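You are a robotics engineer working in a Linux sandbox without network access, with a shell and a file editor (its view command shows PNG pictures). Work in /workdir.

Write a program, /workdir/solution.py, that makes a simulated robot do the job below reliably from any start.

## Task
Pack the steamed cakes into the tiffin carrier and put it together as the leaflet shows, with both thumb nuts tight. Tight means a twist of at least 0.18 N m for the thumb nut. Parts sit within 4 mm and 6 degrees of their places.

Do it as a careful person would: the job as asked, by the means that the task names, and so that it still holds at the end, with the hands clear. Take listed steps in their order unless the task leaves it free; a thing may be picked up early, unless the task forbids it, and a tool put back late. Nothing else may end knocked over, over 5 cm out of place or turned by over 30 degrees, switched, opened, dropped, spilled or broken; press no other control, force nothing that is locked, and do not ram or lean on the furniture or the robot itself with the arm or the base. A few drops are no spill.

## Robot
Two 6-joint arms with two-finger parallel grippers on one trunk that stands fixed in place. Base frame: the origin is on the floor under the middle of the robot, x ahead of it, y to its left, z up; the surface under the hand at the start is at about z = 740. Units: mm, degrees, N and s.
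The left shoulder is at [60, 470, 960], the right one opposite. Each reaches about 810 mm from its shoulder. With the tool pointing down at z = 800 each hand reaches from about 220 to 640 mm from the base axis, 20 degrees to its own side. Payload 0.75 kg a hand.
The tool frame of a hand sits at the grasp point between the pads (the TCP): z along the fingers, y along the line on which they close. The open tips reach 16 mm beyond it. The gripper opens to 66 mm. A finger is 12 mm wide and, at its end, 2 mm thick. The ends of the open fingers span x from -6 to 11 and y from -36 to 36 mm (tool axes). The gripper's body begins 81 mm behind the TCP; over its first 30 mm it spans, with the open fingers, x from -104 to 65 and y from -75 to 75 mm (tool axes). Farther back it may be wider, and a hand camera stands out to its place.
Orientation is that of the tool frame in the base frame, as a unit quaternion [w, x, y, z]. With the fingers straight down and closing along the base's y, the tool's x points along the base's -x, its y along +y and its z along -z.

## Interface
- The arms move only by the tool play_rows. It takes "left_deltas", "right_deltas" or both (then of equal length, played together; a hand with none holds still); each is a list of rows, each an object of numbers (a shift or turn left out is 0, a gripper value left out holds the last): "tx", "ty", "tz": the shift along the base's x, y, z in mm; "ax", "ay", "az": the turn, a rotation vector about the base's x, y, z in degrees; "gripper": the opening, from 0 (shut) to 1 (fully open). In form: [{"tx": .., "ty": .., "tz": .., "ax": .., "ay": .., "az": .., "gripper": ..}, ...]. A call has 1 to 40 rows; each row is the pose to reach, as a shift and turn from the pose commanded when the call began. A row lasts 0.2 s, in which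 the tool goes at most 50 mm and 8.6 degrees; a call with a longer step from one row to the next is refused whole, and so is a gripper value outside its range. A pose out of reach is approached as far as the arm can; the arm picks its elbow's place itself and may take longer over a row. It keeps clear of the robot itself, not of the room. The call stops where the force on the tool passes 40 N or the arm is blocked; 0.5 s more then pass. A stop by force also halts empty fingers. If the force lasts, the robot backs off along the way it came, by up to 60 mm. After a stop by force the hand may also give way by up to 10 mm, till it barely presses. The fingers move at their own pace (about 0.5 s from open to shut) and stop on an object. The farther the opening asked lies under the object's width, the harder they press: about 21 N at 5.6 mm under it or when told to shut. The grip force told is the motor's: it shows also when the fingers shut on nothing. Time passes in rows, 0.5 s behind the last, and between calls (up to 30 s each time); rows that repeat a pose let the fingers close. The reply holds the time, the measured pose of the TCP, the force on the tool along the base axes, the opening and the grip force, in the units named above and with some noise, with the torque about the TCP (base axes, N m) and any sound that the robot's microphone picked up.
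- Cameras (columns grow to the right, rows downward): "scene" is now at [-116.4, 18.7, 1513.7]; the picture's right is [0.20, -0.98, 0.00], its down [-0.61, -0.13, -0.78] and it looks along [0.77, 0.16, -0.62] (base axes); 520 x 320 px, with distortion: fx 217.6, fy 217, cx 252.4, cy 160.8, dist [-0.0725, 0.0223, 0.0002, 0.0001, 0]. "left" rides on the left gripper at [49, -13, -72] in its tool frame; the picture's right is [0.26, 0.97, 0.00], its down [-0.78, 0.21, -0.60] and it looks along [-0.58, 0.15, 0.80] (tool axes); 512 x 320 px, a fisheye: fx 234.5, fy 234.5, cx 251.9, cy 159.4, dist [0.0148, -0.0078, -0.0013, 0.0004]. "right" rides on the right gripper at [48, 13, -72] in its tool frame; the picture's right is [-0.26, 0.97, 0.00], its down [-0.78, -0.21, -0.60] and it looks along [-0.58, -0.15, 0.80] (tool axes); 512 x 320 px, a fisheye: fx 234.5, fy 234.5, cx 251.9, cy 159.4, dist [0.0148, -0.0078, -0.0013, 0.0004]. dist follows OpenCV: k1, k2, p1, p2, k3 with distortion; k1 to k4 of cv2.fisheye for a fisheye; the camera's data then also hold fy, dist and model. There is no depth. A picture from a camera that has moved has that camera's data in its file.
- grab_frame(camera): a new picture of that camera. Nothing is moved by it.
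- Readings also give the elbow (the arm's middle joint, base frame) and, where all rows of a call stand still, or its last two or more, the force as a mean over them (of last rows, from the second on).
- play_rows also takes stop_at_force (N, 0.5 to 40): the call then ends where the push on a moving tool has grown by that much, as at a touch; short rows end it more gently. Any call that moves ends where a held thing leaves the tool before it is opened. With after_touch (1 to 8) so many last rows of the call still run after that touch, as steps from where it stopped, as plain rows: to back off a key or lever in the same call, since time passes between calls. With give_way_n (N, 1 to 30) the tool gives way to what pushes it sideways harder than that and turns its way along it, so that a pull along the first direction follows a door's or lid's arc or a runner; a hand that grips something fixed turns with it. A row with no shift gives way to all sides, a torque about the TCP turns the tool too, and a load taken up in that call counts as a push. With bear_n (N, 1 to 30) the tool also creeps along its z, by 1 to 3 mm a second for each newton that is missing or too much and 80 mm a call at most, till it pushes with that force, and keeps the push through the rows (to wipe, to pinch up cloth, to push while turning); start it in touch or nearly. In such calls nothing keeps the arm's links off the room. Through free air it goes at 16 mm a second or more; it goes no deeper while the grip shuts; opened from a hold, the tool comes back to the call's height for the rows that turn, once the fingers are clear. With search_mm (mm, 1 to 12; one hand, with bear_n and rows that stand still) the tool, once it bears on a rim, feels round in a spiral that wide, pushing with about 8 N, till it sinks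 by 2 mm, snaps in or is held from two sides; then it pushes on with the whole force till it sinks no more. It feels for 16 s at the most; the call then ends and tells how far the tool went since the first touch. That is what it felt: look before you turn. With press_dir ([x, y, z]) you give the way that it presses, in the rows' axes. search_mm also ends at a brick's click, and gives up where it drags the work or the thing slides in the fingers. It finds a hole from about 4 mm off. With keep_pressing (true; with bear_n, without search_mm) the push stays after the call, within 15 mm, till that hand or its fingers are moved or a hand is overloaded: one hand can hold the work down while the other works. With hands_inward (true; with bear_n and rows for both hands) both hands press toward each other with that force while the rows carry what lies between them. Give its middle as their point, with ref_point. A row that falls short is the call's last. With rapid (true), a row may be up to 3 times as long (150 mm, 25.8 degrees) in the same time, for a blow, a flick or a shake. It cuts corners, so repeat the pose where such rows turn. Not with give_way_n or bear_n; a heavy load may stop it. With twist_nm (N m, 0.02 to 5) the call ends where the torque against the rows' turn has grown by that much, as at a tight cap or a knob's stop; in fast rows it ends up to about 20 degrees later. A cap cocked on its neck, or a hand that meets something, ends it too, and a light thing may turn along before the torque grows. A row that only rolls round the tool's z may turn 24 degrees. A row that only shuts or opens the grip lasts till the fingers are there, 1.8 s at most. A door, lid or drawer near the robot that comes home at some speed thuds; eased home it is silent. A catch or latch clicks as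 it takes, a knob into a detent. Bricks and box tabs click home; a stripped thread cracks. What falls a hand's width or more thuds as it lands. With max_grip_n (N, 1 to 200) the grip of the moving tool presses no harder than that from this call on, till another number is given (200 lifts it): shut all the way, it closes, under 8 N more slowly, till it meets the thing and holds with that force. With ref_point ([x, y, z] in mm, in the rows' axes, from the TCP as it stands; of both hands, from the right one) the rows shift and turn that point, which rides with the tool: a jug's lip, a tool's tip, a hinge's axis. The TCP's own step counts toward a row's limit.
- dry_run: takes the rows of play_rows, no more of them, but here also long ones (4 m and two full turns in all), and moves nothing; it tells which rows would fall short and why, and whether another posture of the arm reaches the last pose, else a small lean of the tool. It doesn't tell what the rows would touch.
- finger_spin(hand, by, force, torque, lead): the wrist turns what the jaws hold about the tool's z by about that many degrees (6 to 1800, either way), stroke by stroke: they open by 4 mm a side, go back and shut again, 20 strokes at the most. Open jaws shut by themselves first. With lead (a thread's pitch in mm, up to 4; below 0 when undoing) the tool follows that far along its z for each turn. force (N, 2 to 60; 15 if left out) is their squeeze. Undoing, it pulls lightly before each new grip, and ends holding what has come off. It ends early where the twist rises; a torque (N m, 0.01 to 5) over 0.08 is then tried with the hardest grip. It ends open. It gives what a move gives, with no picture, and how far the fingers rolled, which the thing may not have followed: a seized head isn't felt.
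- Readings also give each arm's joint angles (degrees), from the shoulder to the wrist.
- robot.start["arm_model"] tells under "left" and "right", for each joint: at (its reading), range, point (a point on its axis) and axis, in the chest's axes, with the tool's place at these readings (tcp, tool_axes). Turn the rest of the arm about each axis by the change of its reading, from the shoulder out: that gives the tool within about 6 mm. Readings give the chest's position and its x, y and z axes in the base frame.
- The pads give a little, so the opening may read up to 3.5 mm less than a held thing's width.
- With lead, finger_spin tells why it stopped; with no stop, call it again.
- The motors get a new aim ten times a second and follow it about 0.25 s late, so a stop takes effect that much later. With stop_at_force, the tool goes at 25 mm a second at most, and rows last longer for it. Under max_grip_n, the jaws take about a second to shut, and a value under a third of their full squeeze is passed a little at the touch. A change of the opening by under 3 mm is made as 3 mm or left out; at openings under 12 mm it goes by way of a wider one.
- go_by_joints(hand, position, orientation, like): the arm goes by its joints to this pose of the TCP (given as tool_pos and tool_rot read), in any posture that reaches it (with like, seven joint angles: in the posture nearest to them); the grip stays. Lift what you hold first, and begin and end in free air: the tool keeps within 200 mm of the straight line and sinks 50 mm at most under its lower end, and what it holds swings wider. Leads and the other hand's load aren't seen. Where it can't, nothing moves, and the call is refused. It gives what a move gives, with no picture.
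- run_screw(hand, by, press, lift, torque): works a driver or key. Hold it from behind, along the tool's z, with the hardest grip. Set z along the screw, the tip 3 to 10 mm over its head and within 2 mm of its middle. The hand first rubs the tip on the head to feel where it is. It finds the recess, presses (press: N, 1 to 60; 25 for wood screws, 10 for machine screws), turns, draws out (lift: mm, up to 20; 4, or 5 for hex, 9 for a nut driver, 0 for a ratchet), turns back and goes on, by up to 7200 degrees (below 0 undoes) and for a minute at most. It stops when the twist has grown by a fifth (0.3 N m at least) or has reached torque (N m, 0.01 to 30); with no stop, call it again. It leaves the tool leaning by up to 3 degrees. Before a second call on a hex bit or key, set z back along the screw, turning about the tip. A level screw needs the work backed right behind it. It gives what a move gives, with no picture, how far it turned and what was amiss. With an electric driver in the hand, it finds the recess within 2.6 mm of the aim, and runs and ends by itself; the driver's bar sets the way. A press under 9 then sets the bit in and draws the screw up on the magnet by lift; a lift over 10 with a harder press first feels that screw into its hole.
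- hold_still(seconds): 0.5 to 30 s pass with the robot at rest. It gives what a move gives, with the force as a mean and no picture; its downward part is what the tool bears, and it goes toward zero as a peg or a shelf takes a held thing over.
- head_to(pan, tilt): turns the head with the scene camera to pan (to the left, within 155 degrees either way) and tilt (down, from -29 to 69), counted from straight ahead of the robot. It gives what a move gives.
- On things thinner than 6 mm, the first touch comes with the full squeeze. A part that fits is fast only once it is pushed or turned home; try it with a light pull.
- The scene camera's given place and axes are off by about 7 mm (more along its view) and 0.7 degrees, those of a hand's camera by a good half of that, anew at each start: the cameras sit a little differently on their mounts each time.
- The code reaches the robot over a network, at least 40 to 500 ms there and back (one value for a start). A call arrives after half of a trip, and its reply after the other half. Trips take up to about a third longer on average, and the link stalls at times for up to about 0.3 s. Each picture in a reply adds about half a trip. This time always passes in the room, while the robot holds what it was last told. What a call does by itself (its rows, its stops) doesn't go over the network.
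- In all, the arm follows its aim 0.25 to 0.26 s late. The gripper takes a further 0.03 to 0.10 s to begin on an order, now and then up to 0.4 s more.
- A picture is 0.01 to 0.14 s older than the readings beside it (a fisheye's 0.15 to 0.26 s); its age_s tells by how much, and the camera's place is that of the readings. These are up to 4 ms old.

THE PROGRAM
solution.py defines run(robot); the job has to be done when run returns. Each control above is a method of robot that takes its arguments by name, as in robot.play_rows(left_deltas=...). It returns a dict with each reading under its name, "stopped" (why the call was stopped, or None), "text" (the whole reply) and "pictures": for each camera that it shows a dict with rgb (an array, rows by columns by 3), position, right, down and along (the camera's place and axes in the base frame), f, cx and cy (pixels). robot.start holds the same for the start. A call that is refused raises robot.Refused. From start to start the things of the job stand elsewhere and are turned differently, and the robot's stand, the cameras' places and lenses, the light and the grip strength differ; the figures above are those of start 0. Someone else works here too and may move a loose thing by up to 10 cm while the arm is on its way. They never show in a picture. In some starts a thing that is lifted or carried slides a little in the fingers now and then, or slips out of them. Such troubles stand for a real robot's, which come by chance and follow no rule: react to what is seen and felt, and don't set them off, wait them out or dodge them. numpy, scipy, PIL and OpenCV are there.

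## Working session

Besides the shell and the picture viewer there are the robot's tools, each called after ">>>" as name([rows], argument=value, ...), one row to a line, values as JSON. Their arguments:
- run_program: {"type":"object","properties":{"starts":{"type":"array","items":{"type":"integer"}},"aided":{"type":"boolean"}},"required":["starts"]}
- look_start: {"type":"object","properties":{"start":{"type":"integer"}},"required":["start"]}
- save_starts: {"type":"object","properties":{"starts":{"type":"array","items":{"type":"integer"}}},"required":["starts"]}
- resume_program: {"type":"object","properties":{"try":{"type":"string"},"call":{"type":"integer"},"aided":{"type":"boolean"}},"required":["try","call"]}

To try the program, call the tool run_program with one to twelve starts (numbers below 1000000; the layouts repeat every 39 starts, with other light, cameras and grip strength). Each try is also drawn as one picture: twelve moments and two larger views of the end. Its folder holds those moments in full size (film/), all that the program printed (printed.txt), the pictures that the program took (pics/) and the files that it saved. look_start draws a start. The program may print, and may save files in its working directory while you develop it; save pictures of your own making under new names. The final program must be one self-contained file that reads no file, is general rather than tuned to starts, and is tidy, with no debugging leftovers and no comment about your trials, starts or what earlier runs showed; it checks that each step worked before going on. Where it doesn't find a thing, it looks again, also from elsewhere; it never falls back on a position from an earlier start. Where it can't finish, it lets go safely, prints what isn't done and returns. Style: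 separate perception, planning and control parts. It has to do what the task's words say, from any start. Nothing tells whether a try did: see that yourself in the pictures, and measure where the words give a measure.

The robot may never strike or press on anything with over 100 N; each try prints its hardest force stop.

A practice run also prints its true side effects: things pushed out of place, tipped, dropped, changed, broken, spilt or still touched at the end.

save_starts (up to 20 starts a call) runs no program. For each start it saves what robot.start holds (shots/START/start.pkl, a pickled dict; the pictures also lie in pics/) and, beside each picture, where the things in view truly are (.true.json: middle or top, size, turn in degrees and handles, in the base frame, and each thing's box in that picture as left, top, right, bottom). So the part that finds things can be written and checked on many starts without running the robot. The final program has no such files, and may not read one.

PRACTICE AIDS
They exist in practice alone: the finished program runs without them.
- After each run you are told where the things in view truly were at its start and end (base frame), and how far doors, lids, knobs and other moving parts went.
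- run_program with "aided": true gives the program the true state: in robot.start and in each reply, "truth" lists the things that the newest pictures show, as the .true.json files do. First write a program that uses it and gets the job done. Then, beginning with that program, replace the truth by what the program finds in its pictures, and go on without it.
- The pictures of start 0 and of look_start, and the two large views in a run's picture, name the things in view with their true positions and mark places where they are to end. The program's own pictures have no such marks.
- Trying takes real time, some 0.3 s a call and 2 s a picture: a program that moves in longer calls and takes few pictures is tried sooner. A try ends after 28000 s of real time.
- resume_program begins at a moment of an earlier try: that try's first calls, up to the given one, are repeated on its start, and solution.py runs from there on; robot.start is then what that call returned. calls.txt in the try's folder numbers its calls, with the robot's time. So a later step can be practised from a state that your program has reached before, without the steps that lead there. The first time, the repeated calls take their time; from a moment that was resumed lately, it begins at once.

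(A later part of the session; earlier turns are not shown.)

View /workdir/v/m1.png

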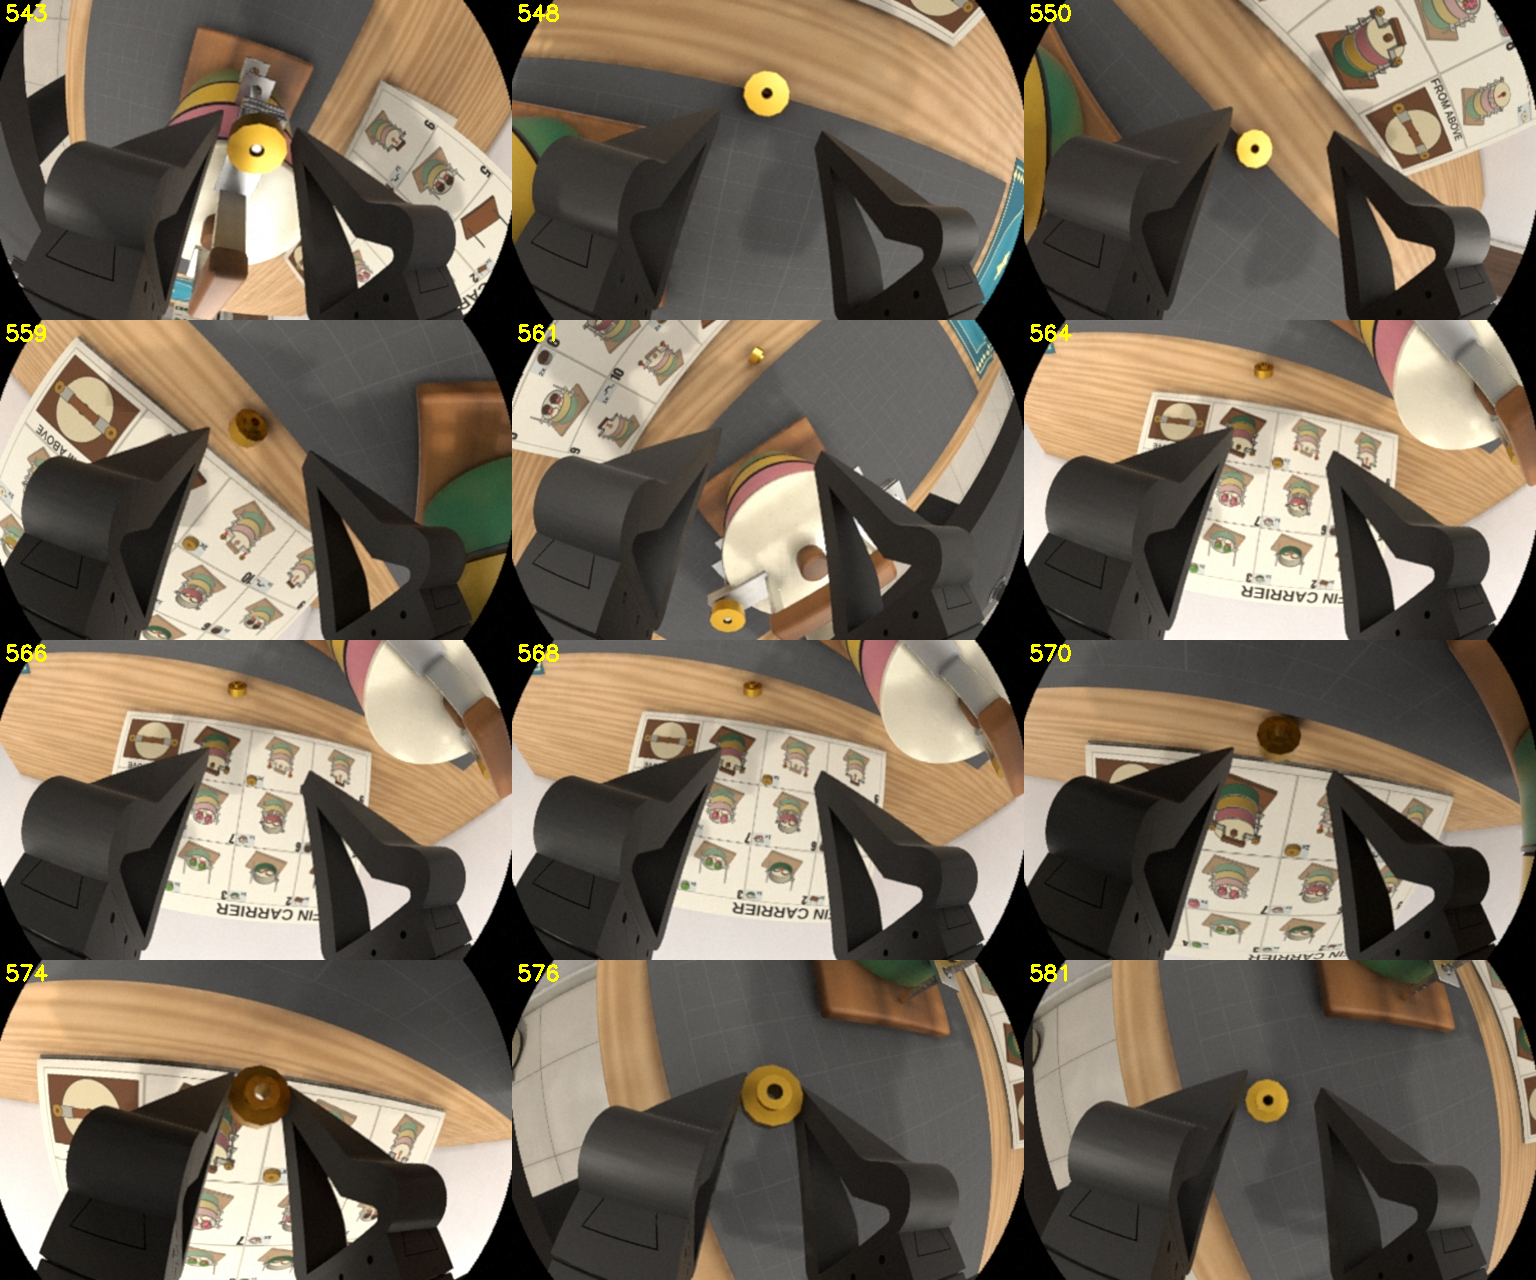

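View /workdir/v/m2.png

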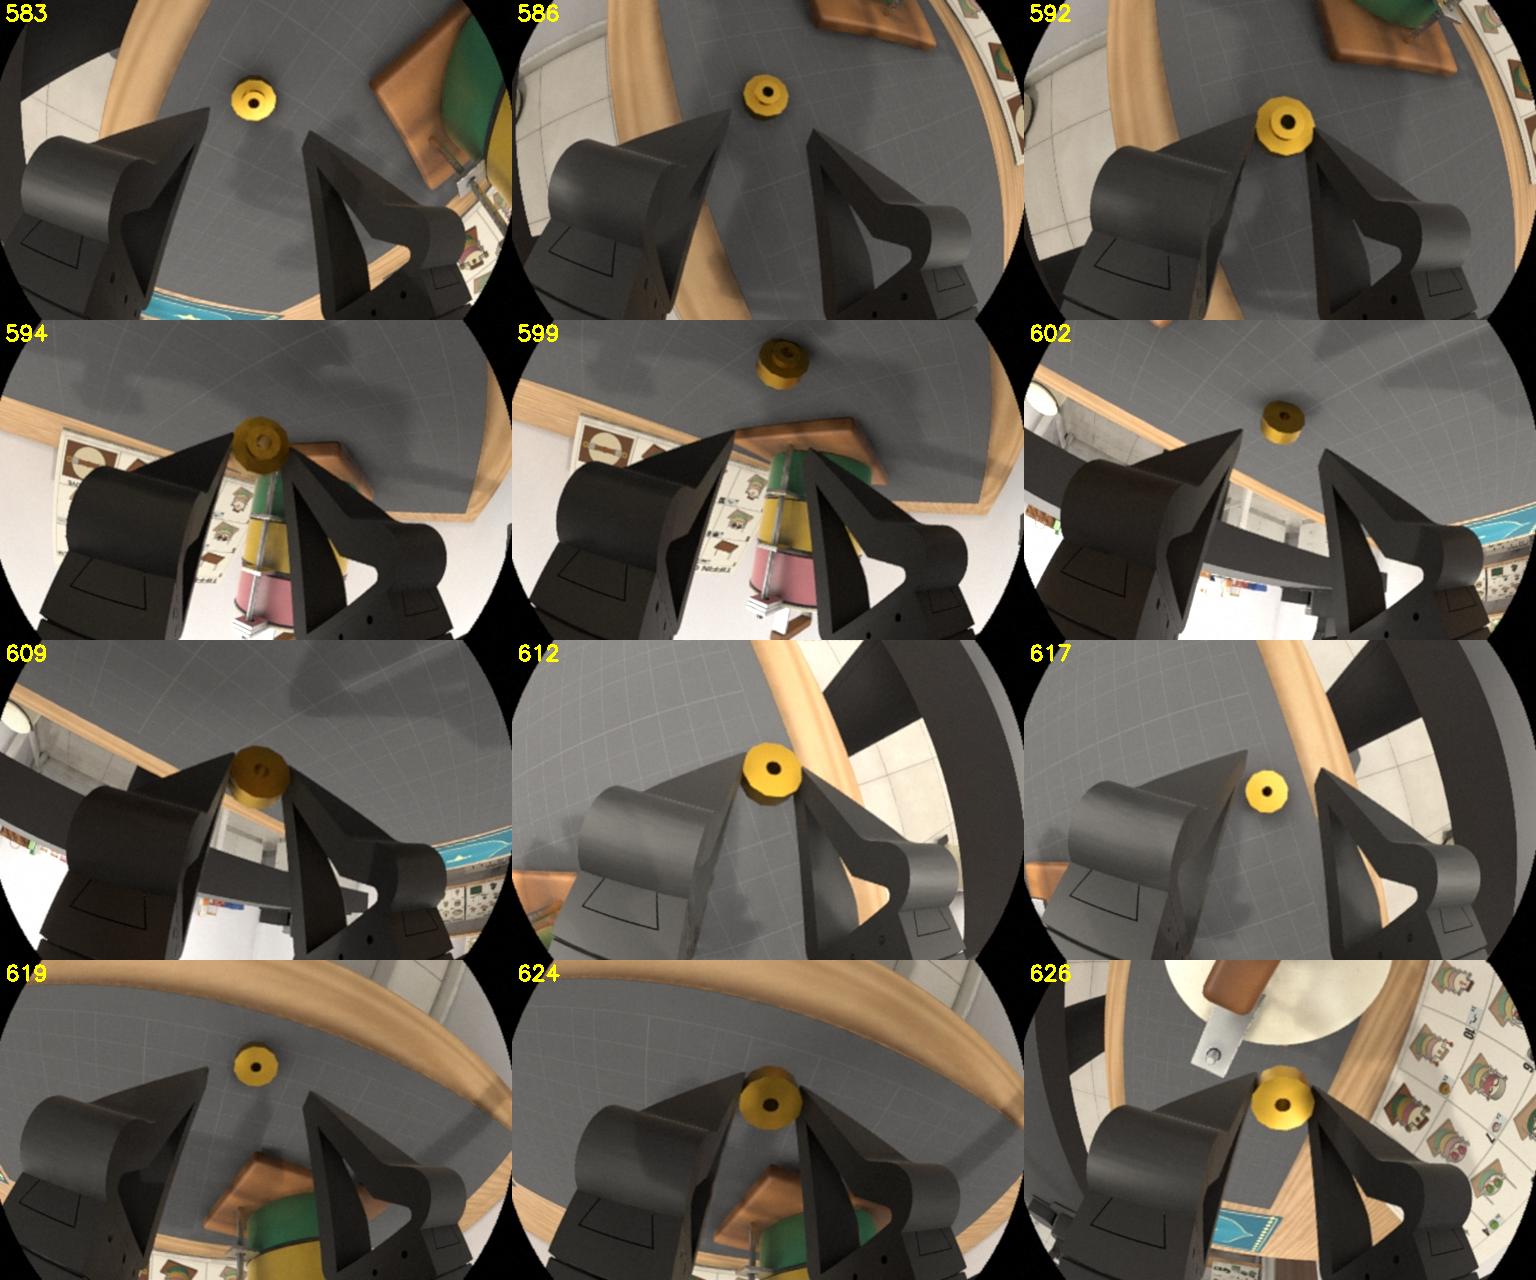

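View /workdir/v/m3.png

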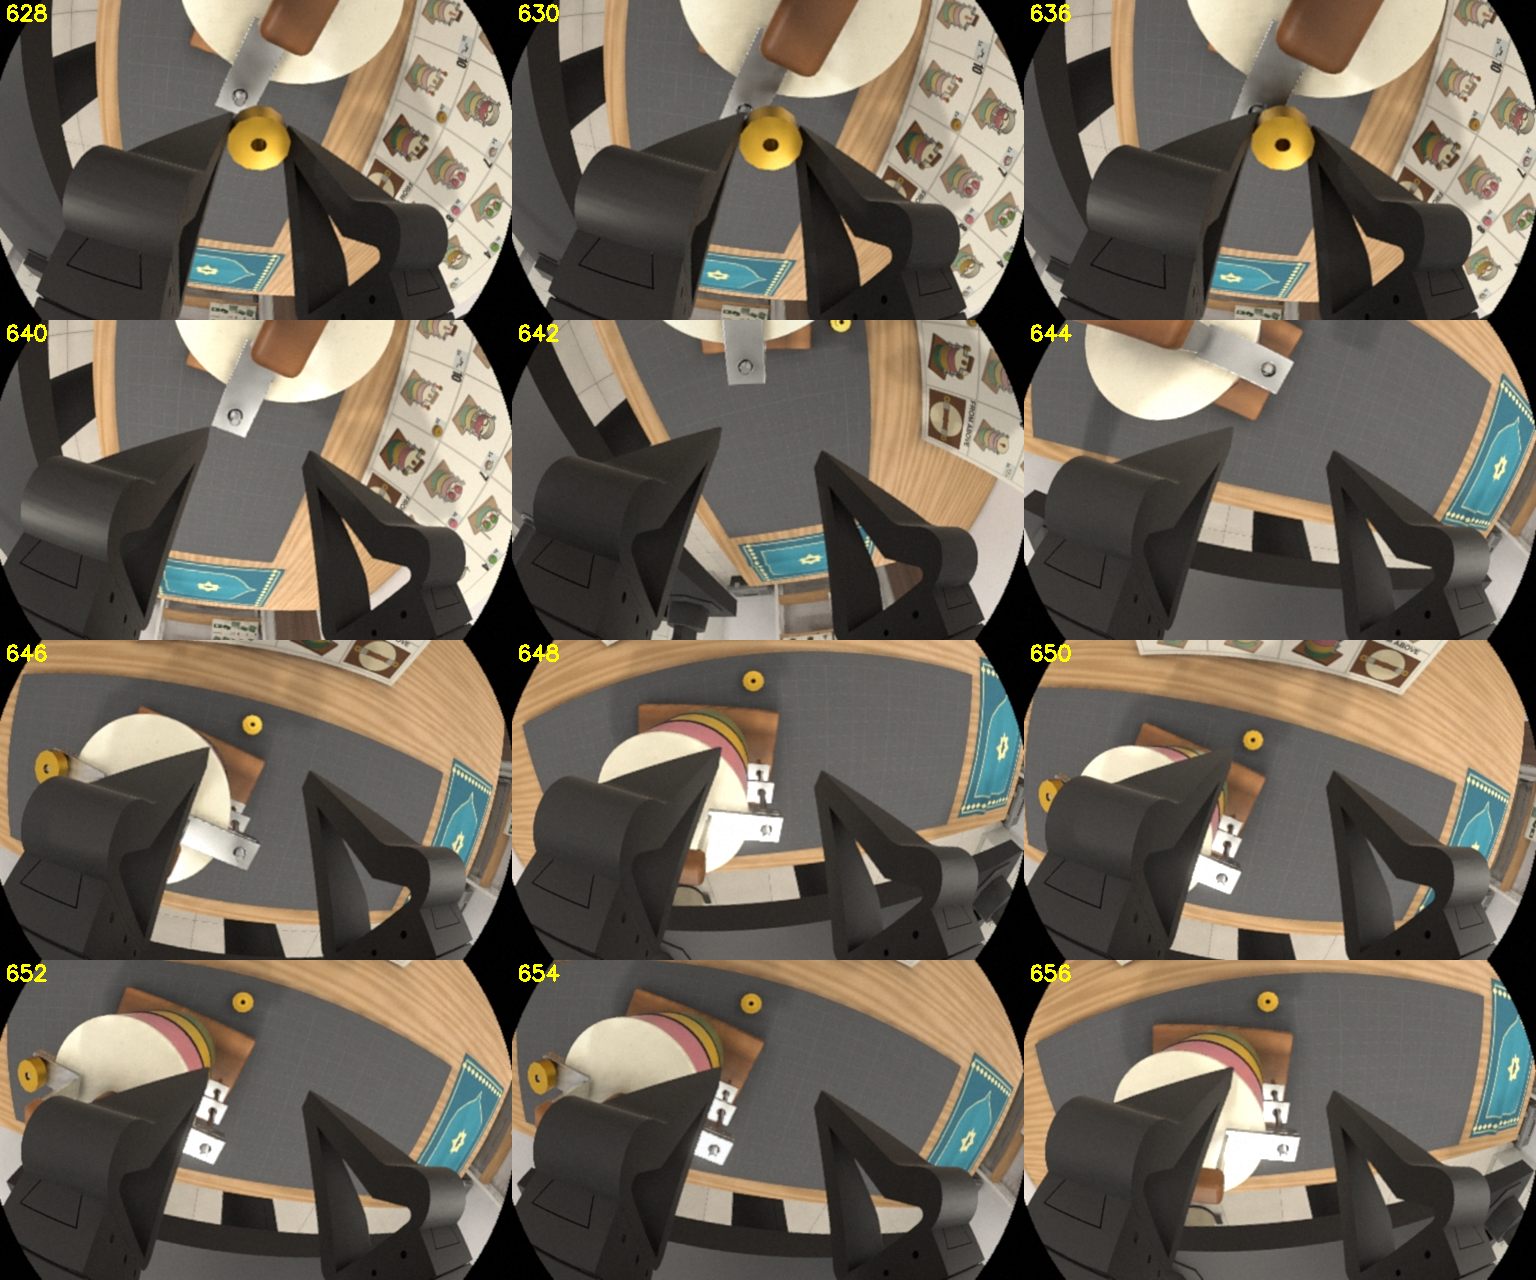

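```bash
cd /workdir; cat src/e_belief.py src/h_control.py
```

```text
class Node:
    """Something whose pose is estimated: it rides on a parent, or stands in the room if that is None."""

    solids = ()

    def __init__(self, local, parent=None):
        self.local, self.parent, self.slot = local, parent, None

    @property
    def pose(self):
        return self.local if self.parent is None else self.parent.pose @ self.local

    @property
    def place(self):
        return self.pose[:3, 3]

    def nudged(self, local, step):
        return moved(local, step)

    def effect(self):
        """How a small step of the node, in its parent's axes, moves it in the room."""
        return np.eye(6) if self.parent is None else np.kron(np.eye(2), self.parent.pose[:3, :3])

    def rides_on(self, other):
        """Whether this is the other node, or moves with it."""
        return self is other or self.parent is not None and self.parent.rides_on(other)


class Thing(Node):
    """The board, the table, a cake or a part of the carrier."""

    def __init__(self, kind):
        super().__init__(np.eye(4))
        self.kind, self.family, self.found = kind, kind.split()[-1], False
        self.small = self.family in ("cake", "nut")
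        self.failures, self.rests = 0, []   # how often a move of it went wrong, and where it was parked upright
        self.askew = False                  # it may sit crooked in the fingers, and is to be gripped anew

    @property
    def held(self):
        return self.parent is not None and not isinstance(self.parent, Thing)

    @property
    def solids(self):
        variants = TIPPED_SOLIDS if tilt_of(self.pose) > 38 else HELD_SOLIDS if self.held else SOLIDS
        return variants.get(self.kind, SOLIDS[self.kind])

    @property
    def hold(self):
        """The name of the grip for it; a handle that lies on its side is stood up by a leg."""
        sideways = abs(self.local[1, 0]) > 0.7 if self.held else tilt_of(self.pose) > 45
        return "leg" if self.family == "handle" and sideways else self.family

    def spread(self, across, up=0.0, tilt=0.0, yaw=0.0):
        """Steps for Belief.loosen; a round thing gets none about its own axis."""
        steps = np.diag(np.array([across, across, up, tilt, tilt, tilt if self.small else yaw], float))
        if self.small:
            steps[3:, 3:] -= tilt * np.outer(self.local[:3, 2], self.local[:3, 2])
        return steps


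class Linkage(Node):
    """An arm's tool, known from the readings and the estimated errors of the six joint angles."""

    def __init__(self, chain):
        super().__init__(np.zeros(6))
        self.chain, self.joints, self.read = chain, None, None
        self.known = None, None, None

    @property
    def pose(self):
        if self.known[0] is not self.local or self.known[1] is not self.read:
            change = self.chain.tool(self.joints + self.local) @ inverse(self.chain.tool(self.joints))
            self.known = self.local, self.read, change @ self.read
        return self.known[2]

    def nudged(self, local, step):
        return local + step

    def effect(self):
        return self.chain.jacobian(self.joints + self.local)


class Belief:
    """The nodes and the joint covariance of their errors, six numbers each: a Kalman filter."""

    def __init__(self):
        self.nodes = []
        self.covariance = np.zeros((0, 0))

    def add(self, node, spread):
        self.covariance = np.pad(self.covariance, (0, 6))
        node.slot = slice(6 * len(self.nodes), 6 * len(self.nodes) + 6)
        self.nodes.append(node)
        self.loosen(node, spread)
        return node

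    def loosen(self, node, spread):
        """Adds doubt: six standard deviations of the node's own step, or a matrix of such steps."""
        modes = np.diag(spread) if np.ndim(spread) == 1 else spread
        self.covariance[node.slot, node.slot] += modes @ modes.T

    def fade(self, node, share):
        """Keeps only a share of what the node's error has in common with its past."""
        self.covariance[node.slot] *= share
        self.covariance[:, node.slot] *= share

    def relax(self, node, home, spread, share):
        """Lets a node that wanders about a home pose keep only a share of its offset."""
        node.local = moved(home, share * step_between(home, node.local))
        self.fade(node, share)
        self.loosen(node, spread * np.sqrt(1 - share ** 2))

    def put(self, node, local, spread, parent=None):
        """Starts afresh on a node's pose."""
        node.local, node.parent = local, parent
        self.fade(node, 0)
        self.loosen(node, spread)

    def slope(self, node):
        """How the errors of all nodes move this one in the room."""
        result = np.zeros((6, len(self.covariance))) if node.parent is None else self.carried(node.parent, node.place)
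        result[:, node.slot] = node.effect()
        return result

    def carried(self, node, point):
        """How the errors move a point that rides on the node."""
        return carry_matrix(point - node.place) @ self.slope(node)

    def attach(self, node, parent):
        """Lets the node ride on another parent from now on, where it is."""
        at, slope = node.pose, self.slope(node)
        node.parent = parent
        node.local = at if parent is None else inverse(parent.pose) @ at
        change = np.eye(len(self.covariance))
        change[node.slot] = node.effect().T @ (slope if parent is None else slope - self.carried(parent, at[:3, 3]))
        self.covariance = change @ self.covariance @ change.T

    def saved(self):
        return [node.local for node in self.nodes], self.covariance.copy()

    def restore(self, saved, steps=None):
        self.covariance = saved[1].copy()
        for node, local in zip(self.nodes, saved[0]):
            node.local = local if steps is None else node.nudged(local, steps[node.slot])


class Fit:
    """Corrects the belief by one picture, matching the edges of the chosen things.

    The other things only hide what lies behind them.
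    """

    EDGES_PER_PIECE = 60    # the errors along one solid's edges do not average out beyond so many

    def __init__(self, belief, view, things, chosen):
        self.belief, self.view, self.things, self.chosen = belief, view, list(things), list(chosen)
        self.before = belief.saved()
        self.modes = root_of(belief.covariance)
        self.x = np.zeros(self.modes.shape[1])
        self.spread = np.eye(len(self.x))
        self.edges, self.good = None, None

    def set(self, x):
        self.x = x
        self.belief.restore(self.before, self.modes @ x)

    def slopes(self, edges):
        """How each mode of the belief moves each edge point in the picture."""
        result = np.zeros((len(edges["owner"]), 2, len(self.x)))
        camera = self.view.camera
        for index in np.unique(edges["owner"]):
            thing, mine = self.things[index], edges["owner"] == index
            points = apply(thing.pose, edges["local"][mine])
            gains = (self.view.project(points[:, None] + 0.01 * np.eye(3)) - edges["pixels"][mine, None]) * 100
            gains = gains.transpose(0, 2, 1)
            gains = np.dstack([gains, np.radians(np.cross((points - thing.place)[:, None], gains))])
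            result[mine] = gains @ ((self.belief.slope(thing) - self.belief.carried(camera, thing.place)) @ self.modes)
        return result

    def search(self, particles=800):
        """Looks for the best match anywhere within the belief's doubt."""
        edges = visible_edges(self.view, self.things, self.chosen)
        if len(edges["owner"]) < 8:
            return self
        edges = {key: value[::len(value) // 300 + 1] for key, value in edges.items()}
        slopes = self.slopes(edges)
        reach = int(min(2.5 * np.percentile(norm(slopes, axis=2), 80), 45))
        if reach < 3:
            return self
        count, reach = len(slopes), max(reach, 6)
        stiffness, axes = np.linalg.eigh(np.einsum("nik,nil->kl", slopes, slopes) / count)
        main = np.flatnonzero(stiffness > min(0.5, stiffness[-1] / 2))[-9:]
        stiffness, axes = stiffness[main], axes[:, main]
        slopes = (slopes @ axes).reshape(2 * count, -1)
        maps, rng = edge_maps(self.view, edges, reach), np.random.default_rng(0)
        crowd = np.vstack([np.zeros(len(main)), 1.2 * rng.normal(size=(3 * particles, len(main)))])
        for blur in [b for b in (7, 5, 4, 3, 2, 1.5, 1, 0.7) if b <= 0.4 * reach]:
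            size = 2 * int(0.6 * blur) + 1
            stack = cv2.dilate(maps.reshape(-1, maps.shape[2]), np.ones((size, size), np.uint8))
            stack = cv2.GaussianBlur(stack, (0, 0), 0.5 * blur).reshape(maps.shape)
            stride = 1 / np.sqrt(stiffness / (0.5 * blur) ** 2 + 6)
            for _ in range(3):
                at = np.clip(np.rint(slopes @ crowd.T).astype(int) + reach, 0, 2 * reach)
                score = stack[np.arange(count)[:, None], at[1::2], at[::2]].mean(0)
                best = crowd[np.argsort(0.002 * ((crowd + self.x @ axes) ** 2).sum(1) - score)[:particles // 16]]
                crowd = np.repeat(best, 15, 0)
                crowd = np.vstack([best, crowd + stride * rng.normal(size=crowd.shape)])
        self.set(self.x + axes @ crowd[0])
        return self

    def refine(self, slack=1):
        """Pulls the edges onto the picture's, paying less and less heed to strays; slack is for an uneven outline."""
        for reach in slack * np.array([4, 3, 2, 2]):
            edges = visible_edges(self.view, self.things, self.chosen)
            offset, clearness = match_edges(self.view, edges, reach)
            slopes = np.einsum("ni,nik->nk", edges["normal"], self.slopes(edges))
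            share = 1 / (1 + np.bincount(edges["piece"])[edges["piece"]] / self.EDGES_PER_PIECE)
            step = np.zeros(len(self.x))
            for scale in (0.6 * reach, 0.4 * reach, 0.3 * reach):
                weight = 2 * share * clearness / (slack * (1 + ((offset - slopes @ step) / scale) ** 2)) ** 2
                self.spread = np.linalg.inv(slopes.T * weight @ slopes + np.eye(len(step)))
                step = self.spread @ (slopes.T @ (weight * offset) - self.x)
            self.set(self.x + step)
            self.edges, self.good = edges, (clearness > 0.25) & (np.abs(offset - slopes @ step) < 1.3 * slack)
        return self

    def support(self, *things):
        """How many edge points of these things should show, and which share of them was found."""
        mine = np.isin(self.edges["owner"], [self.things.index(thing) for thing in things])
        return mine.sum(), self.good[mine].sum() / max(mine.sum(), 1)

    def keep(self):
        self.set(self.x)
        self.belief.covariance = self.modes @ self.spread @ self.modes.T

    def undo(self):
        self.belief.restore(self.before)


# ======================================================================================
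# Control
# ======================================================================================


class Trouble(Exception):
    """A step did not work out, and may be tried again."""


class Hopeless(Exception):
    """A step cannot be done: a thing is not to be found, or time is up."""


def row(step):
    return dict(zip(("tx", "ty", "tz", "ax", "ay", "az"), map(float, step)))


class Arm:
    """One arm: its estimated true pose, and moves that make up for the sag and friction of its joints."""

    SOFTNESS = np.array([0.0, 0.174, 0.16, 0.96, 0.96, 0.0])    # how far each joint sags under the arm's weight
    FRICTION = np.array([0.25, 0.0, 0.12, 0.13, 0.15, 0.22])    # how far it trails its aim
    DRAG = np.array([0.0, 0.58, 0.42, 0.0, 0.0, 0.0])           # how much more, as a share of its sag
    DRIFT = np.array([0.8, 0.8, 0.8, 0.15, 0.15, 0.15])         # what the joints' errors do not explain
    FULL_GAP = 66.0

    def __init__(self, rig, name):
        self.rig, self.name, belief, start = rig, name, rig.belief, rig.robot.start
        self.chain = Chain(np.add(start["chest position"], start["arm_model"][name]["point"][1]))
        usual = pose(self.chain.shoulder * [1, 0.4, 0] + [350, 0, 850], DOWN)
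        errors = np.linalg.solve(self.chain.jacobian(self.chain.joints(usual)), np.diag([4, 4, 3, 3, 3, 3]))
        self.linkage = belief.add(Linkage(self.chain), errors)
        self.hand = belief.add(Node(np.eye(4), self.linkage), self.DRIFT)
        self.gap, self.held = self.FULL_GAP, None
        self.update(start)
        self.aim = self.linkage.joints      # where the joints would rest without friction
        self.told_mount = inverse(self.linkage.read) @ camera_pose(start["pictures"][name])
        self.camera = belief.add(Node(self.told_mount, self.hand), [3, 3, 3.5, 0.2, 0.2, 0.2])

    @property
    def pose(self):
        return self.hand.pose

    def update(self, reply):
        joints = np.delete(reply[self.name + "_joint angles"], 2)
        w, *xyz = reply[self.name + "_tool_rot"]
        if self.linkage.joints is not None:
            share = np.exp(-norm((joints - self.linkage.joints) / [40, 40, 60, 80, 80, 200]))
            self.rig.belief.relax(self.hand, np.eye(4), self.DRIFT, share)
        self.linkage.joints = joints
        self.linkage.read = pose(reply[self.name + "_tool_pos"], Rotation.from_quat([*xyz, w]).as_matrix())
        self.gap = reply[self.name + "_finger_gap"]

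    def joints_for(self, poses):
        """The joint readings at which the tool truly has these poses."""
        return self.chain.joints(np.asarray(poses) @ inverse(self.hand.local)) - self.linkage.local

    def sag(self, joints):
        """How far the arm's weight bends each joint."""
        _, elbow, wrist, tcp = self.chain.links(joints[..., None, :] + np.vstack([np.zeros(6), 0.1 * np.eye(6)]))
        height = (0.27 * elbow + 0.67 * wrist + 0.06 * tcp)[..., 2]
        return self.SOFTNESS * (height[..., :1] - height[..., 1:]) / 0.1

    def command(self, joints):
        """The pose to be commanded for the joints to rest at these readings."""
        return self.chain.tool(joints - self.sag(joints))

    def play(self, rows, **options):
        """Plays rows; tells why they were not played to their end, if so."""
        reply = self.rig.call("play_rows", **{self.name + "_deltas": rows}, **options)
        stopped = reply["stopped"] or ("out of reach" if "hand out of reach" in reply["text"] else None)
        if stopped:
            self.aim = self.linkage.joints
        return stopped

    def subdivided(self, aims):
        """The aims with more put in between, so that no step is too long for a row."""
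        shifts, turns = step_sizes(self.command(aims))
        parts = (np.maximum(shifts / 48, turns / 8.3) + 1).astype(int)
        if parts.max() == 1:
            return aims
        return self.subdivided(np.vstack([aims[0]] + [np.linspace(a, b, count + 1)[1:]
                                                      for a, b, count in zip(aims, aims[1:], parts)]))

    def follow(self, poses, gap=None, free=True):
        """Goes through the poses, one a row, pushing each joint a little ahead the way it moves.

        After a move through free air, the next one makes up for a part of what this one fell short.
        """
        joints = np.unwrap(np.vstack([self.linkage.joints, self.joints_for(poses)]), period=360, axis=0)
        friction = self.FRICTION + self.DRAG * np.abs(self.sag(joints))
        push = np.tile(self.aim - joints[0], (len(joints), 1))
        for k in range(1, len(joints)):
            push[k] = np.clip(push[k - 1] + 8 * (joints[k] - joints[k - 1]), -friction[k], friction[k])
        aims = self.subdivided(np.vstack([joints + push, joints[-1] + push[-1], joints[-1]]))
        commands = self.command(aims)
        origin, rows = commands[0], []
        for index in range(1, len(aims)):
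            step = step_between(origin, commands[index])
            rows.append(row(step) if gap is None else {**row(step), "gripper": gap / self.FULL_GAP})
            if len(rows) == 40 or norm(step[3:]) > 160 or index == len(aims) - 1:
                stopped = self.play(rows)
                if stopped:
                    raise Trouble(f"the {self.name} arm was stopped: {stopped}")
                self.aim, origin, rows = aims[index], commands[index], []
        self.aim = self.aim + 0.4 * free * (self.linkage.joints - self.aim)

    def move(self, target, pace=1.0, free=True):
        """Goes straight to a nearby pose."""
        self.follow(glide(self.pose, target, pace), free=free)

    def stir(self, target, radius):
        """Creeps to a nearby pose in small level circles, so that a hole that meets a rod's end slips over it."""
        step = step_between(self.pose, target)
        rows = np.arange(1, 4 * norm(step[:3]) + 2)
        radii = radius * np.minimum(np.minimum(rows, rows[-1] - rows) / 6, 1)
        line = np.array([moved(self.pose, share * step) for share in rows / rows[-1]])
        self.follow(shifted(line, radii[:, None] * heading(60 * rows)), free=False)

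    def miss(self, target):
        """How far the tool is from a pose, in mm, with the height counting less and a degree as 1.5 mm."""
        return norm(step_between(self.pose, target) * [1, 1, 0.3, 0.7, 0.7, 1.5])

    def settle(self, target, within, tries=2):
        """Goes to a nearby pose, and corrects what is amiss until it is that near."""
        for _ in range(tries):
            if self.miss(target) > within:
                self.move(target, 0.4)

    def roll(self, angle, step=23, **options):
        """Turns the last joint alone, clockwise for a tool that points down; tells why it stopped early, if it did."""
        count = int(abs(angle) // step) + 1
        turns = np.outer(np.arange(1, count + 1) * angle / count, self.command(self.aim)[:3, 2])
        self.aim = self.aim + angle * self.chain.sign * np.eye(6)[5]
        return self.play([row(np.r_[0, 0, 0, vector]) for vector in turns], **options)

    def grip(self, gap, force=200):
        self.play([{"gripper": gap / self.FULL_GAP}] * 2, max_grip_n=force)


class Rig:
    """The robot, with the belief about its arms kept up to date."""

    def __init__(self, robot):
        self.robot, self.belief, self.time = robot, Belief(), 0.0
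        self.left, self.right = self.arms = Arm(self, "left"), Arm(self, "right")
        self.troubles = Trouble, robot.Refused

    def other(self, arm):
        return self.right if arm is self.left else self.left

    def call(self, control, **arguments):
        reply = getattr(self.robot, control)(**arguments)
        self.time = reply["time_s"]
        for arm in self.arms:
            arm.update(reply)
        return reply

    def picture(self, name):
        return self.robot.grab_frame(camera=name)["pictures"][name]
```

```bash
cd /workdir; cat src/c_shapes.py src/d_view.py; cat dev/lib.py dev/t26.py; cat runs/033_start1029/pics/626_left.json
```

```text
# Red, green and blue beside a work board of grey 80, and how much the brightness varies.
COLOURS = {
    "unknown": (150, 150, 150, 0.5), "robot": (35, 35, 35, 0.3),
    "board": (80, 80, 80, 0.1), "board side": (35, 35, 35, 0.4), "table": (156, 129, 99, 0.1),
    "wood": (143, 101, 68, 0.15), "wood side": (56, 38, 26, 0.2),
    "knob": (134, 96, 67, 0.1), "knob side": (100, 69, 44, 0.15),
    "steel": (169, 169, 167, 0.2), "steel side": (30, 30, 30, 0.6), "hole": (50, 50, 48, 0.5),
    "rod": (80, 68, 58, 0.4), "thread": (171, 173, 169, 0.15),
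    "rim": (100, 110, 125, 0.25), "rim side": (28, 33, 50, 0.4), "enamel": (150, 146, 131, 0.15),
    "cover": (192, 193, 189, 0.15), "cover side": (125, 120, 105, 0.2),
    "ring": (175, 148, 80, 0.2), "ring side": (76, 65, 38, 0.2),
    "brass": (165, 131, 48, 0.25), "brass side": (48, 35, 9, 0.25), "tipped brass": (120, 90, 24, 0.5),
    "cup": (106, 102, 93, 0.15), "tipped cup": (170, 166, 156, 0.25),
    "green pan": (28, 68, 45, 0.15), "yellow pan": (112, 92, 34, 0.15), "pink pan": (116, 72, 77, 0.15),
    "green cake": (122, 168, 87, 0.1), "brown cake": (94, 66, 51, 0.1), "pink cake": (183, 135, 151, 0.1)}
MATERIAL = {name: index for index, name in enumerate(COLOURS)}

TABLE_Z, BOARD_Z, BOARD_HALF = 740.0, 749.0, np.array([420.0, 160.0])
NOMINAL_YAW = -90.0                             # the board's x runs to the robot's right, its y away from it
SPAN = 76.0                                     # from the carrier's middle to each rod and lug hole
BASE_TOP, ROD_TOP, PLATE = 16.0, 187.0, 4.0     # PLATE: thickness of lugs, cover, feet and pan floors
PAN_HEIGHT, PAN_WALL, SEAT = 50.0, 61.4, 27.0   # radius of the wall's middle; offset of the ring seats
THREAD_END, CAKE_HEIGHT = 171.0, 38.0
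NUT_HEIGHT, COLLAR = 15.0, 4.0                  # the narrow collar is the lowest part of a nut
SIDES = (-1, 1)
PANS = ("green pan", "yellow pan", "pink pan")          # from the bottom up, as on the leaflet
CAKES = ("green cake", "brown cake", "pink cake")       # two in each of those pans
LEVELS = dict(zip(PANS + ("cover", "handle", "nut"), BASE_TOP + np.cumsum([0] + 3 * [PAN_HEIGHT] + 2 * [PLATE])))


def lugs(inner, top, materials=("steel side", "steel")):
    plates = [box((s * inner, s * 87), (-11, 11), (top - PLATE, top - 0.1), *materials) for s in SIDES]
    return plates + [Round([(4.2, top, "hole"), (0, top, None)], s * SPAN) for s in SIDES]


def pan_solids(colour):
    body = Round([(0, 0, colour), (61.6, 0, colour), (63.3, 47.4, "rim side"), (63.3, PAN_HEIGHT, "rim"),
                  (59.5, PAN_HEIGHT, "enamel"), (59.5, PLATE, "enamel"), (0, PLATE, None)])
    ring = [(23.6, PLATE, "ring side"), (23.6, 11, "ring"), (20, 11, "ring side"), (20, PLATE, None)]
    return [body] + [Round(ring, s * SEAT) for s in SIDES] + lugs(62.6, PAN_HEIGHT)


def handle_solids(*steel):
    section = [(s * y, z) for s in SIDES for y, z in ((6.6, 44), (8.9, 46.3), (8.9, 55.7), (6.6, 58))]
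    legs = [box((s * 35.5, s * 37.5), (-7.8, 7.8), (3, 46), "unknown") for s in SIDES]
    return [Block([(s * 38, y, z) for s in SIDES for y, z in section], "knob")] + lugs(35.2, PLATE, steel) + legs


def cake_solids(colour, cup="cup", less=0.0):
    dome = [(radius - less, z, colour) for radius, z in ((21.7, 25.2), (20.3, 32.6), (16.7, 36.6))]
    return [Round([(0, 0, "cup"), (17.4, 0, cup), (20.9 - less / 2, 22.7, colour), *dome, (0, CAKE_HEIGHT, None)])]


def nut_solids(face, side):
    return [Round([(0, 0, "hole"), (3, 0, face), (6.7, 0, side), (6.7, COLLAR, face), (12.8, COLLAR, side),
                   (12.8, NUT_HEIGHT, face), (3, NUT_HEIGHT, "hole"), (0, NUT_HEIGHT, None)])]


def gripper_solids(gap):
    """The two fingers, three pieces each, in the tool frame."""
    blade = [(8.4, -0.3, 16), (-1.6, -0.3, 16), (8.4, 0.5, 16), (-1.6, 0.5, 16), (-8.4, 9.3, -11.3),
             (19.9, 16.8, -32.8), (-6.7, 0.9, 1), (23.1, 20.5, -49.4), (23.1, 5.1, -49.4),
             (-25.1, 18.5, -57.2), (-25.1, 5.7, -57.2)]
    knuckle = [(17.9 + 10.1 * x, y, -51 + 10.1 * z) for x, z, _ in heading(np.arange(0, 360, 30)) for y in (6.9, 22.5)]
    root = list(itertools.product((-18.6, 21.2), (6.8, 22), (-85, -60.7)))
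    return [Block((np.array(piece) + [0, gap / 2, 0]) * [1, s, 1], "robot")
            for s in SIDES for piece in (blade, knuckle, root)]


SOLIDS = {
    "board": [box((-420, 420), (-160, 160), (-9, 0), "board side", "board")],
    "table": [box((-640, 640), (-205, 330), (-40, -9), "table")],
    "frame": [box((-94.3, 94.3), (-66.8, 66.8), (0, BASE_TOP - 0.6), "wood side", "wood")] + [
        Round([(2.8, BASE_TOP, "rod"), (2.8, THREAD_END, "thread"), (2.7, 186, "thread"), (2, ROD_TOP, "thread"),
               (0, ROD_TOP, None)], s * SPAN) for s in SIDES],
    "cover": [Round([(0, 0, "cover"), (63.5, 0, "cover side"), (63.5, PLATE, "cover"), (10.3, PLATE, "knob side"),
                     (10.3, 22, "knob"), (0, 22, None)])] + lugs(62.6, PLATE),
    "handle": handle_solids("steel side", "steel"),
    "nut": nut_solids("brass", "brass side"),
    **{kind: pan_solids(kind) for kind in PANS},
    **{kind: cake_solids(kind) for kind in CAKES}}

# Tipped over, things catch the light on other faces.
TIPPED_SOLIDS = {"nut": nut_solids("tipped brass", "tipped brass"), "handle": handle_solids("unknown"),
                 **{kind: cake_solids(kind, "tipped cup") for kind in CAKES}}
# From as near as the fingers, a cake's notches show and make it slimmer.
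HELD_SOLIDS = {kind: cake_solids(kind, less=1.3) for kind in CAKES}
SKINS = {kind: skin_of(solids, 3) for kind, solids in SOLIDS.items() if kind not in ("board", "table")}


# ======================================================================================
# Perception: pictures, and fitting the shapes to them
# ======================================================================================

MEAN_COLOUR = np.array([entry[:3] for entry in COLOURS.values()], float)
COLOUR_SPREAD = [entry[3] for entry in COLOURS.values()]
MISFIT = 9.0
BOARD_OUTWARDS = {MATERIAL[name] for name in ("board", "board side", "table")}      # numbered in this order


def camera_pose(picture):
    """Where the robot reads its camera to be; z runs along the view."""
    axes = np.column_stack([picture[name] for name in ("right", "down", "along")])
    return pose(picture["position"], Rotation.from_matrix(axes).as_matrix())


class View:
    """One picture with its lens, and the estimated pose of the camera that took it."""

    def __init__(self, picture, camera):
        self.raw = np.asarray(picture["rgb"], np.float32)
        self.image = self.raw
        self.focal = np.array([picture["f"], picture.get("fy", picture["f"])])
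        self.middle = np.array([picture["cx"], picture["cy"]])
        self.fisheye = picture.get("model") == "fisheye"
        dist = np.r_[picture.get("dist", []), np.zeros(5)]
        self.dist = dist[:4] if self.fisheye else dist[[0, 1, 4]]
        self.camera = camera
        self.grid = np.dstack(np.meshgrid(*map(np.arange, self.raw.shape[1::-1])))
        self.free = np.ones(self.raw.shape[:2], bool)
        self.misfits = {}

    @property
    def pose(self):
        return self.camera.pose

    def warmth(self):
        """How much redder than blue each pixel is; this tells the wooden table from the board in any light."""
        smooth = cv2.GaussianBlur(self.raw, (0, 0), 1)
        return (smooth[..., 0] - smooth[..., 2]) / (smooth.sum(2) + 30)

    def bent(self, x):
        return x * (1 + sum(k * x ** (2 * i + 2) for i, k in enumerate(self.dist)))

    def project_local(self, points):
        side = np.maximum(np.hypot(points[..., 0], points[..., 1]), 1e-9)
        angle = np.minimum(np.arctan2(side, points[..., 2]), 1.45 if self.fisheye else 1.15)
        radius = self.bent(angle if self.fisheye else np.tan(angle))
        return points[..., :2] * (radius / side)[..., None] * self.focal + self.middle

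    def project(self, points):
        return self.project_local(apply(inverse(self.pose), points))

    def rays(self, pixels):
        """Directions in the base frame."""
        flat = (np.asarray(pixels, float) - self.middle) / self.focal
        radius = np.maximum(norm(flat, axis=-1), 1e-9)
        x = radius.copy()
        for _ in range(8):
            x += radius - self.bent(x)
        angle = x if self.fisheye else np.arctan(x)
        local = np.concatenate([flat * (np.sin(angle) / radius)[..., None], np.cos(angle)[..., None]], -1)
        return local @ self.pose[:3, :3].T

    def on_plane(self, pixels, z):
        rays = self.rays(pixels)
        return self.pose[:3, 3] + rays * ((z - self.pose[2, 3]) / np.minimum(rays[..., 2:], -1e-3))

    def inside(self, pixels, margin=2):
        size = np.array(self.raw.shape[1::-1])
        ok = ((pixels >= margin) & (pixels <= size - 1 - margin)).all(-1)
        return ok & (norm(pixels - self.middle, axis=-1) < 250 - margin) if self.fisheye else ok

    def shows(self, pixels, margin=2):
        """Whether the pixels lie in the picture and clear of the robot."""
        ok = self.inside(pixels, margin)
        index = np.where(ok[..., None], np.rint(pixels), 0).astype(int)
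        return ok & self.free[index[..., 1], index[..., 0]]

    def sample(self, pixels, image=None):
        image = self.image if image is None else image
        flat = pixels.reshape(-1, 2).astype(np.float32)
        padded = np.vstack([flat, np.zeros((256 - len(flat) % 256, 2), np.float32)]).reshape(-1, 256, 2)
        values = cv2.remap(image, padded, None, cv2.INTER_LINEAR, borderMode=cv2.BORDER_REPLICATE)
        return values.reshape((-1,) + image.shape[2:])[:len(flat)].reshape(pixels.shape[:-1] + image.shape[2:])

    def misfit(self, material):
        """How badly the colour of each pixel suits a material, from 0 to MISFIT."""
        if material not in self.misfits:
            colour, spread = MEAN_COLOUR[material], COLOUR_SPREAD[material]
            along = np.maximum(self.image @ np.float32(unit(colour)), 1)
            off = np.maximum((self.image ** 2).sum(2) - along ** 2, 0)
            hue = off / (((0.04 + 0.08 * spread) * along) ** 2 + 16)
            shade = (np.log(along / norm(colour)) / (spread + 0.15)) ** 2
            self.misfits[material] = np.minimum(hue + shade, 3 if material == MATERIAL["unknown"] else MISFIT)
        return self.misfits[material]

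    def misfit_at(self, pixels, materials):
        """The same for an array of pixels, with one material for each entry along its last axis."""
        result = np.zeros(pixels.shape[:-1])
        for material in np.unique(materials):
            these = materials == material
            result[..., these] = self.sample(pixels[..., these, :], self.misfit(material))
        return result

    def hide(self, outlines, margin):
        """Marks the pixels behind some convex bodies, each given by points on it."""
        covered = np.zeros(self.free.shape, np.uint8)
        for points in outlines:
            local = apply(inverse(self.pose), points)
            if (local[:, 2] > 0).sum() > 2:
                pixels = np.rint(self.project_local(local[local[:, 2] > 0])).astype(np.int32)
                cv2.fillConvexPoly(covered, cv2.convexHull(pixels), 1)
        self.free &= cv2.dilate(covered, np.ones((2 * margin + 1,) * 2, np.uint8)) == 0


def cast(things, eye, rays):
    """Per ray: the distance to the first thing, that thing's index and the material."""
    depth = np.full(len(rays), np.inf)
    owner = np.full(len(rays), -1)
    material = np.full(len(rays), MATERIAL["unknown"])
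    for index, thing in enumerate(things):
        at = thing.pose
        local_eye, local_rays = apply(inverse(at), eye), rays @ at[:3, :3]
        for solid in thing.solids:
            to_centre = solid.centre - local_eye
            grazing = to_centre @ to_centre - solid.reach ** 2
            near = np.flatnonzero(local_rays @ to_centre > (np.sqrt(grazing) if grazing > 0 else -np.inf))
            if len(near):
                distance, hit = solid.cast(local_eye, local_rays[near])
                first = distance < depth[near]
                near = near[first]
                depth[near], owner[near], material[near] = distance[first], index, hit[first]
    return depth, owner, material


def visible_edges(view, things, chosen, spacing=3.0):
    """Edge points of the chosen things that should show, with the materials on both sides."""
    eye = view.pose[:3, 3]
    parts = []
    for thing in chosen:
        index, at = things.index(thing), thing.pose
        edges = [solid.edges(apply(inverse(at), eye)) for solid in thing.solids]
        piece = np.repeat(np.arange(len(edges)), [len(points) for points, _ in edges])
        local, steps = (np.vstack(part) for part in zip(*edges))
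        pixels = view.project(apply(at, local))
        tangent = view.project(apply(at, local + steps)) - pixels
        travelled = np.cumsum(np.minimum(norm(tangent, axis=1), spacing)) // spacing
        keep = np.flatnonzero((np.diff(travelled, prepend=-1) > 0) & view.shows(pixels, 4))
        parts.append((np.full(len(keep), index), 20 * index + piece[keep], local[keep], pixels[keep],
                      unit(tangent[keep] @ [[0, 1], [-1, 0]]), norm(apply(at, local[keep]) - eye, axis=1)))
    owner, piece, local, pixels, normal, distance = (np.concatenate(part) for part in zip(*parts))
    probes = pixels + np.array([-0.9, 0.9, -3.2, 3.2])[:, None, None] * normal
    depth, hit, material = (a.reshape(4, -1) for a in cast(things, eye, view.rays(probes.reshape(-1, 2))))
    depth, mine, slack = depth[:2] - distance, hit[:2] == owner, 3 + 0.035 * distance
    keep = (mine & (np.abs(depth) < 3 * slack)).any(0) & (material[0] != material[1])
    keep &= (depth.max(0) > -0.4 * slack) & (mine | (depth > -0.3 * slack)).all(0) & (depth.min(0) > -3 * slack)
    shades = np.einsum("knc,nc->kn", MEAN_COLOUR[material], CONTRAST[material[0], material[1]])
    keep &= np.maximum(shades[0] - shades[2], shades[3] - shades[1]) <= 0.7 * (shades[1] - shades[0])
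    return dict(owner=owner[keep], piece=piece[keep], local=local[keep], pixels=pixels[keep], normal=normal[keep],
                material=material[:2].T[keep])


def match_edges(view, edges, reach):
    """Finds each edge along its normal; gives the offsets and how clear the finds are."""
    offsets = np.arange(-reach - 2, reach + 2.1, 0.5)
    normal = edges["normal"]
    tangent = normal @ [[0, 1], [-1, 0]]
    line = edges["pixels"][:, None] + offsets[:, None] * normal[:, None]
    profile = sum(view.sample(line + k * tangent[:, None]) for k in (-1, 0, 1)) / 3
    step = (profile[:, 6:] + profile[:, 5:-1] + profile[:, 4:-2]
            - profile[:, 2:-4] - profile[:, 1:-5] - profile[:, :-6]) / 3
    offsets, line = offsets[3:-3], line[:, 3:-3]
    first, second = edges["material"].T
    expected = CONTRAST[first, second]
    signed = np.einsum("nlc,nc->nl", step, expected)
    strength = np.where(expected.any(1)[:, None], signed, norm(step, axis=2)) * view.shows(line, 3)
    inner = strength[:, 1:-1]
    peak = (inner >= strength[:, :-2]) & (inner > strength[:, 2:]) & (inner > 5)
    score = np.where(peak, np.sqrt(np.abs(inner)) * np.exp(-0.5 * (offsets[1:-1] / (0.7 * reach)) ** 2), 0)
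    rows, best = np.arange(len(score)), score.argmax(1) + 1
    before, at, after = (strength[rows, best + k] for k in (-1, 0, 1))
    fine = 0.25 * (before - after) / np.minimum(before - 2 * at + after, -1e-6)
    return offsets[best] + np.clip(fine, -0.5, 0.5), np.where(score.max(1) > 0, np.clip(at / 30, 0, 1), 0)


def contrast_table():
    """For each pair of materials, the colour direction that tells them apart best."""
    scatter = [np.outer(colour, colour) * spread ** 2 + np.eye(3) * 14 ** 2 for *colour, spread in COLOURS.values()]
    table = np.zeros((len(scatter), len(scatter), 3))
    for i, j in itertools.permutations(range(len(scatter)), 2):
        if MATERIAL["unknown"] not in (i, j) or MATERIAL["robot"] in (i, j):
            both = scatter[i] + scatter[j]
            table[i, j] = unit(np.linalg.solve(0.25 * both + np.eye(3) * 15 ** 2, MEAN_COLOUR[j] - MEAN_COLOUR[i]))
    return table


CONTRAST = contrast_table()


def edge_maps(view, edges, reach):
    """For each edge point, a map of how much the picture around it looks like that edge."""
    smooth = cv2.GaussianBlur(view.image, (0, 0), 0.8)
    slopes = np.dstack([cv2.Sobel(smooth, cv2.CV_32F, 1, 0), cv2.Sobel(smooth, cv2.CV_32F, 0, 1)]) / 8
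    slopes /= norm(slopes, axis=2, keepdims=True) + 4
    seen = view.shows(view.grid)
    padded = np.pad(slopes * seen[..., None], ((reach, reach), (reach, reach), (0, 0)))
    hidden = np.pad(~seen, reach, constant_values=True)
    warmth, maps = np.pad(view.warmth, reach + 5, mode="edge"), []
    for (u, v), normal, pair in zip(np.rint(edges["pixels"]).astype(int), edges["normal"], edges["material"]):
        window = np.s_[v:v + 2 * reach + 1, u:u + 2 * reach + 1]
        across = padded[window][..., :3] * np.float32(normal[0]) + padded[window][..., 3:] * np.float32(normal[1])
        expected = CONTRAST[tuple(pair)].astype(np.float32)
        likeness = np.maximum(across @ expected, 0) ** 2 if expected.any() else 0.6 * (across ** 2).sum(2)
        if set(pair) <= BOARD_OUTWARDS:
            du, dv = np.rint(5 * normal * np.sign(pair[1] - pair[0])).astype(int)
            inside, outside = (warmth[5 + s * dv:, 5 + s * du:][window] for s in SIDES)
            likeness = likeness * np.clip((outside - inside) / 0.06, 0, 1)
        maps.append(np.where(hidden[window], 0.12, likeness))
    return np.array(maps, np.float32)
import sys,pickle,json,glob,os
for f in sorted(glob.glob('/workdir/src/*.py'))+['/workdir/dev/debug.py']: exec(compile(open(f).read(),f,'exec'),globals())
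def layout(s):
    return sum([json.load(open(f'/workdir/shots/{s}/pics/000_{c}.true.json'))['things'] for c in('scene','left','right')],[])
class Still:
    Refused=Exception
    def __init__(s,n): s.start=pickle.load(open(f'/workdir/shots/{n}/start.pkl','rb')); s.start['truth']=layout(n)
def sheet(ims,cols,name='/workdir/v/a.png'):
    ims=list(ims)
    while len(ims)%cols: ims.append(ims[0]*0)
    cv2.imwrite(name,np.vstack([np.hstack(ims[i:i+cols]) for i in range(0,len(ims),cols)]))
from rp import *
import replay as _r; _r.LOUD=True; _r.DRAW=False; import lib as _l; _l.LOUD=True; _l.DRAW=False
job,R=rerun(sys.argv[1],int(sys.argv[2]),int(sys.argv[3]))
{"position": [483.5, 212.3, 1047.8], "right": [0.9226, 0.3853, -0.0178], "down": [0.3275, -0.7584, 0.5634], "along": [0.2036, -0.5257, -0.826], "f": 234.5, "cx": 251.9, "cy": 159.4, "fy": 234.5, "dist": [0.0148, -0.0078, -0.0013, 0.0004], "model": "fisheye", "age_s": 0.173}
```

>>> save_starts(starts=[1029])

```text
shots/1029: start.pkl, pics/000_scene.true.json, pics/000_right.true.json, pics/000_left.true.json
```

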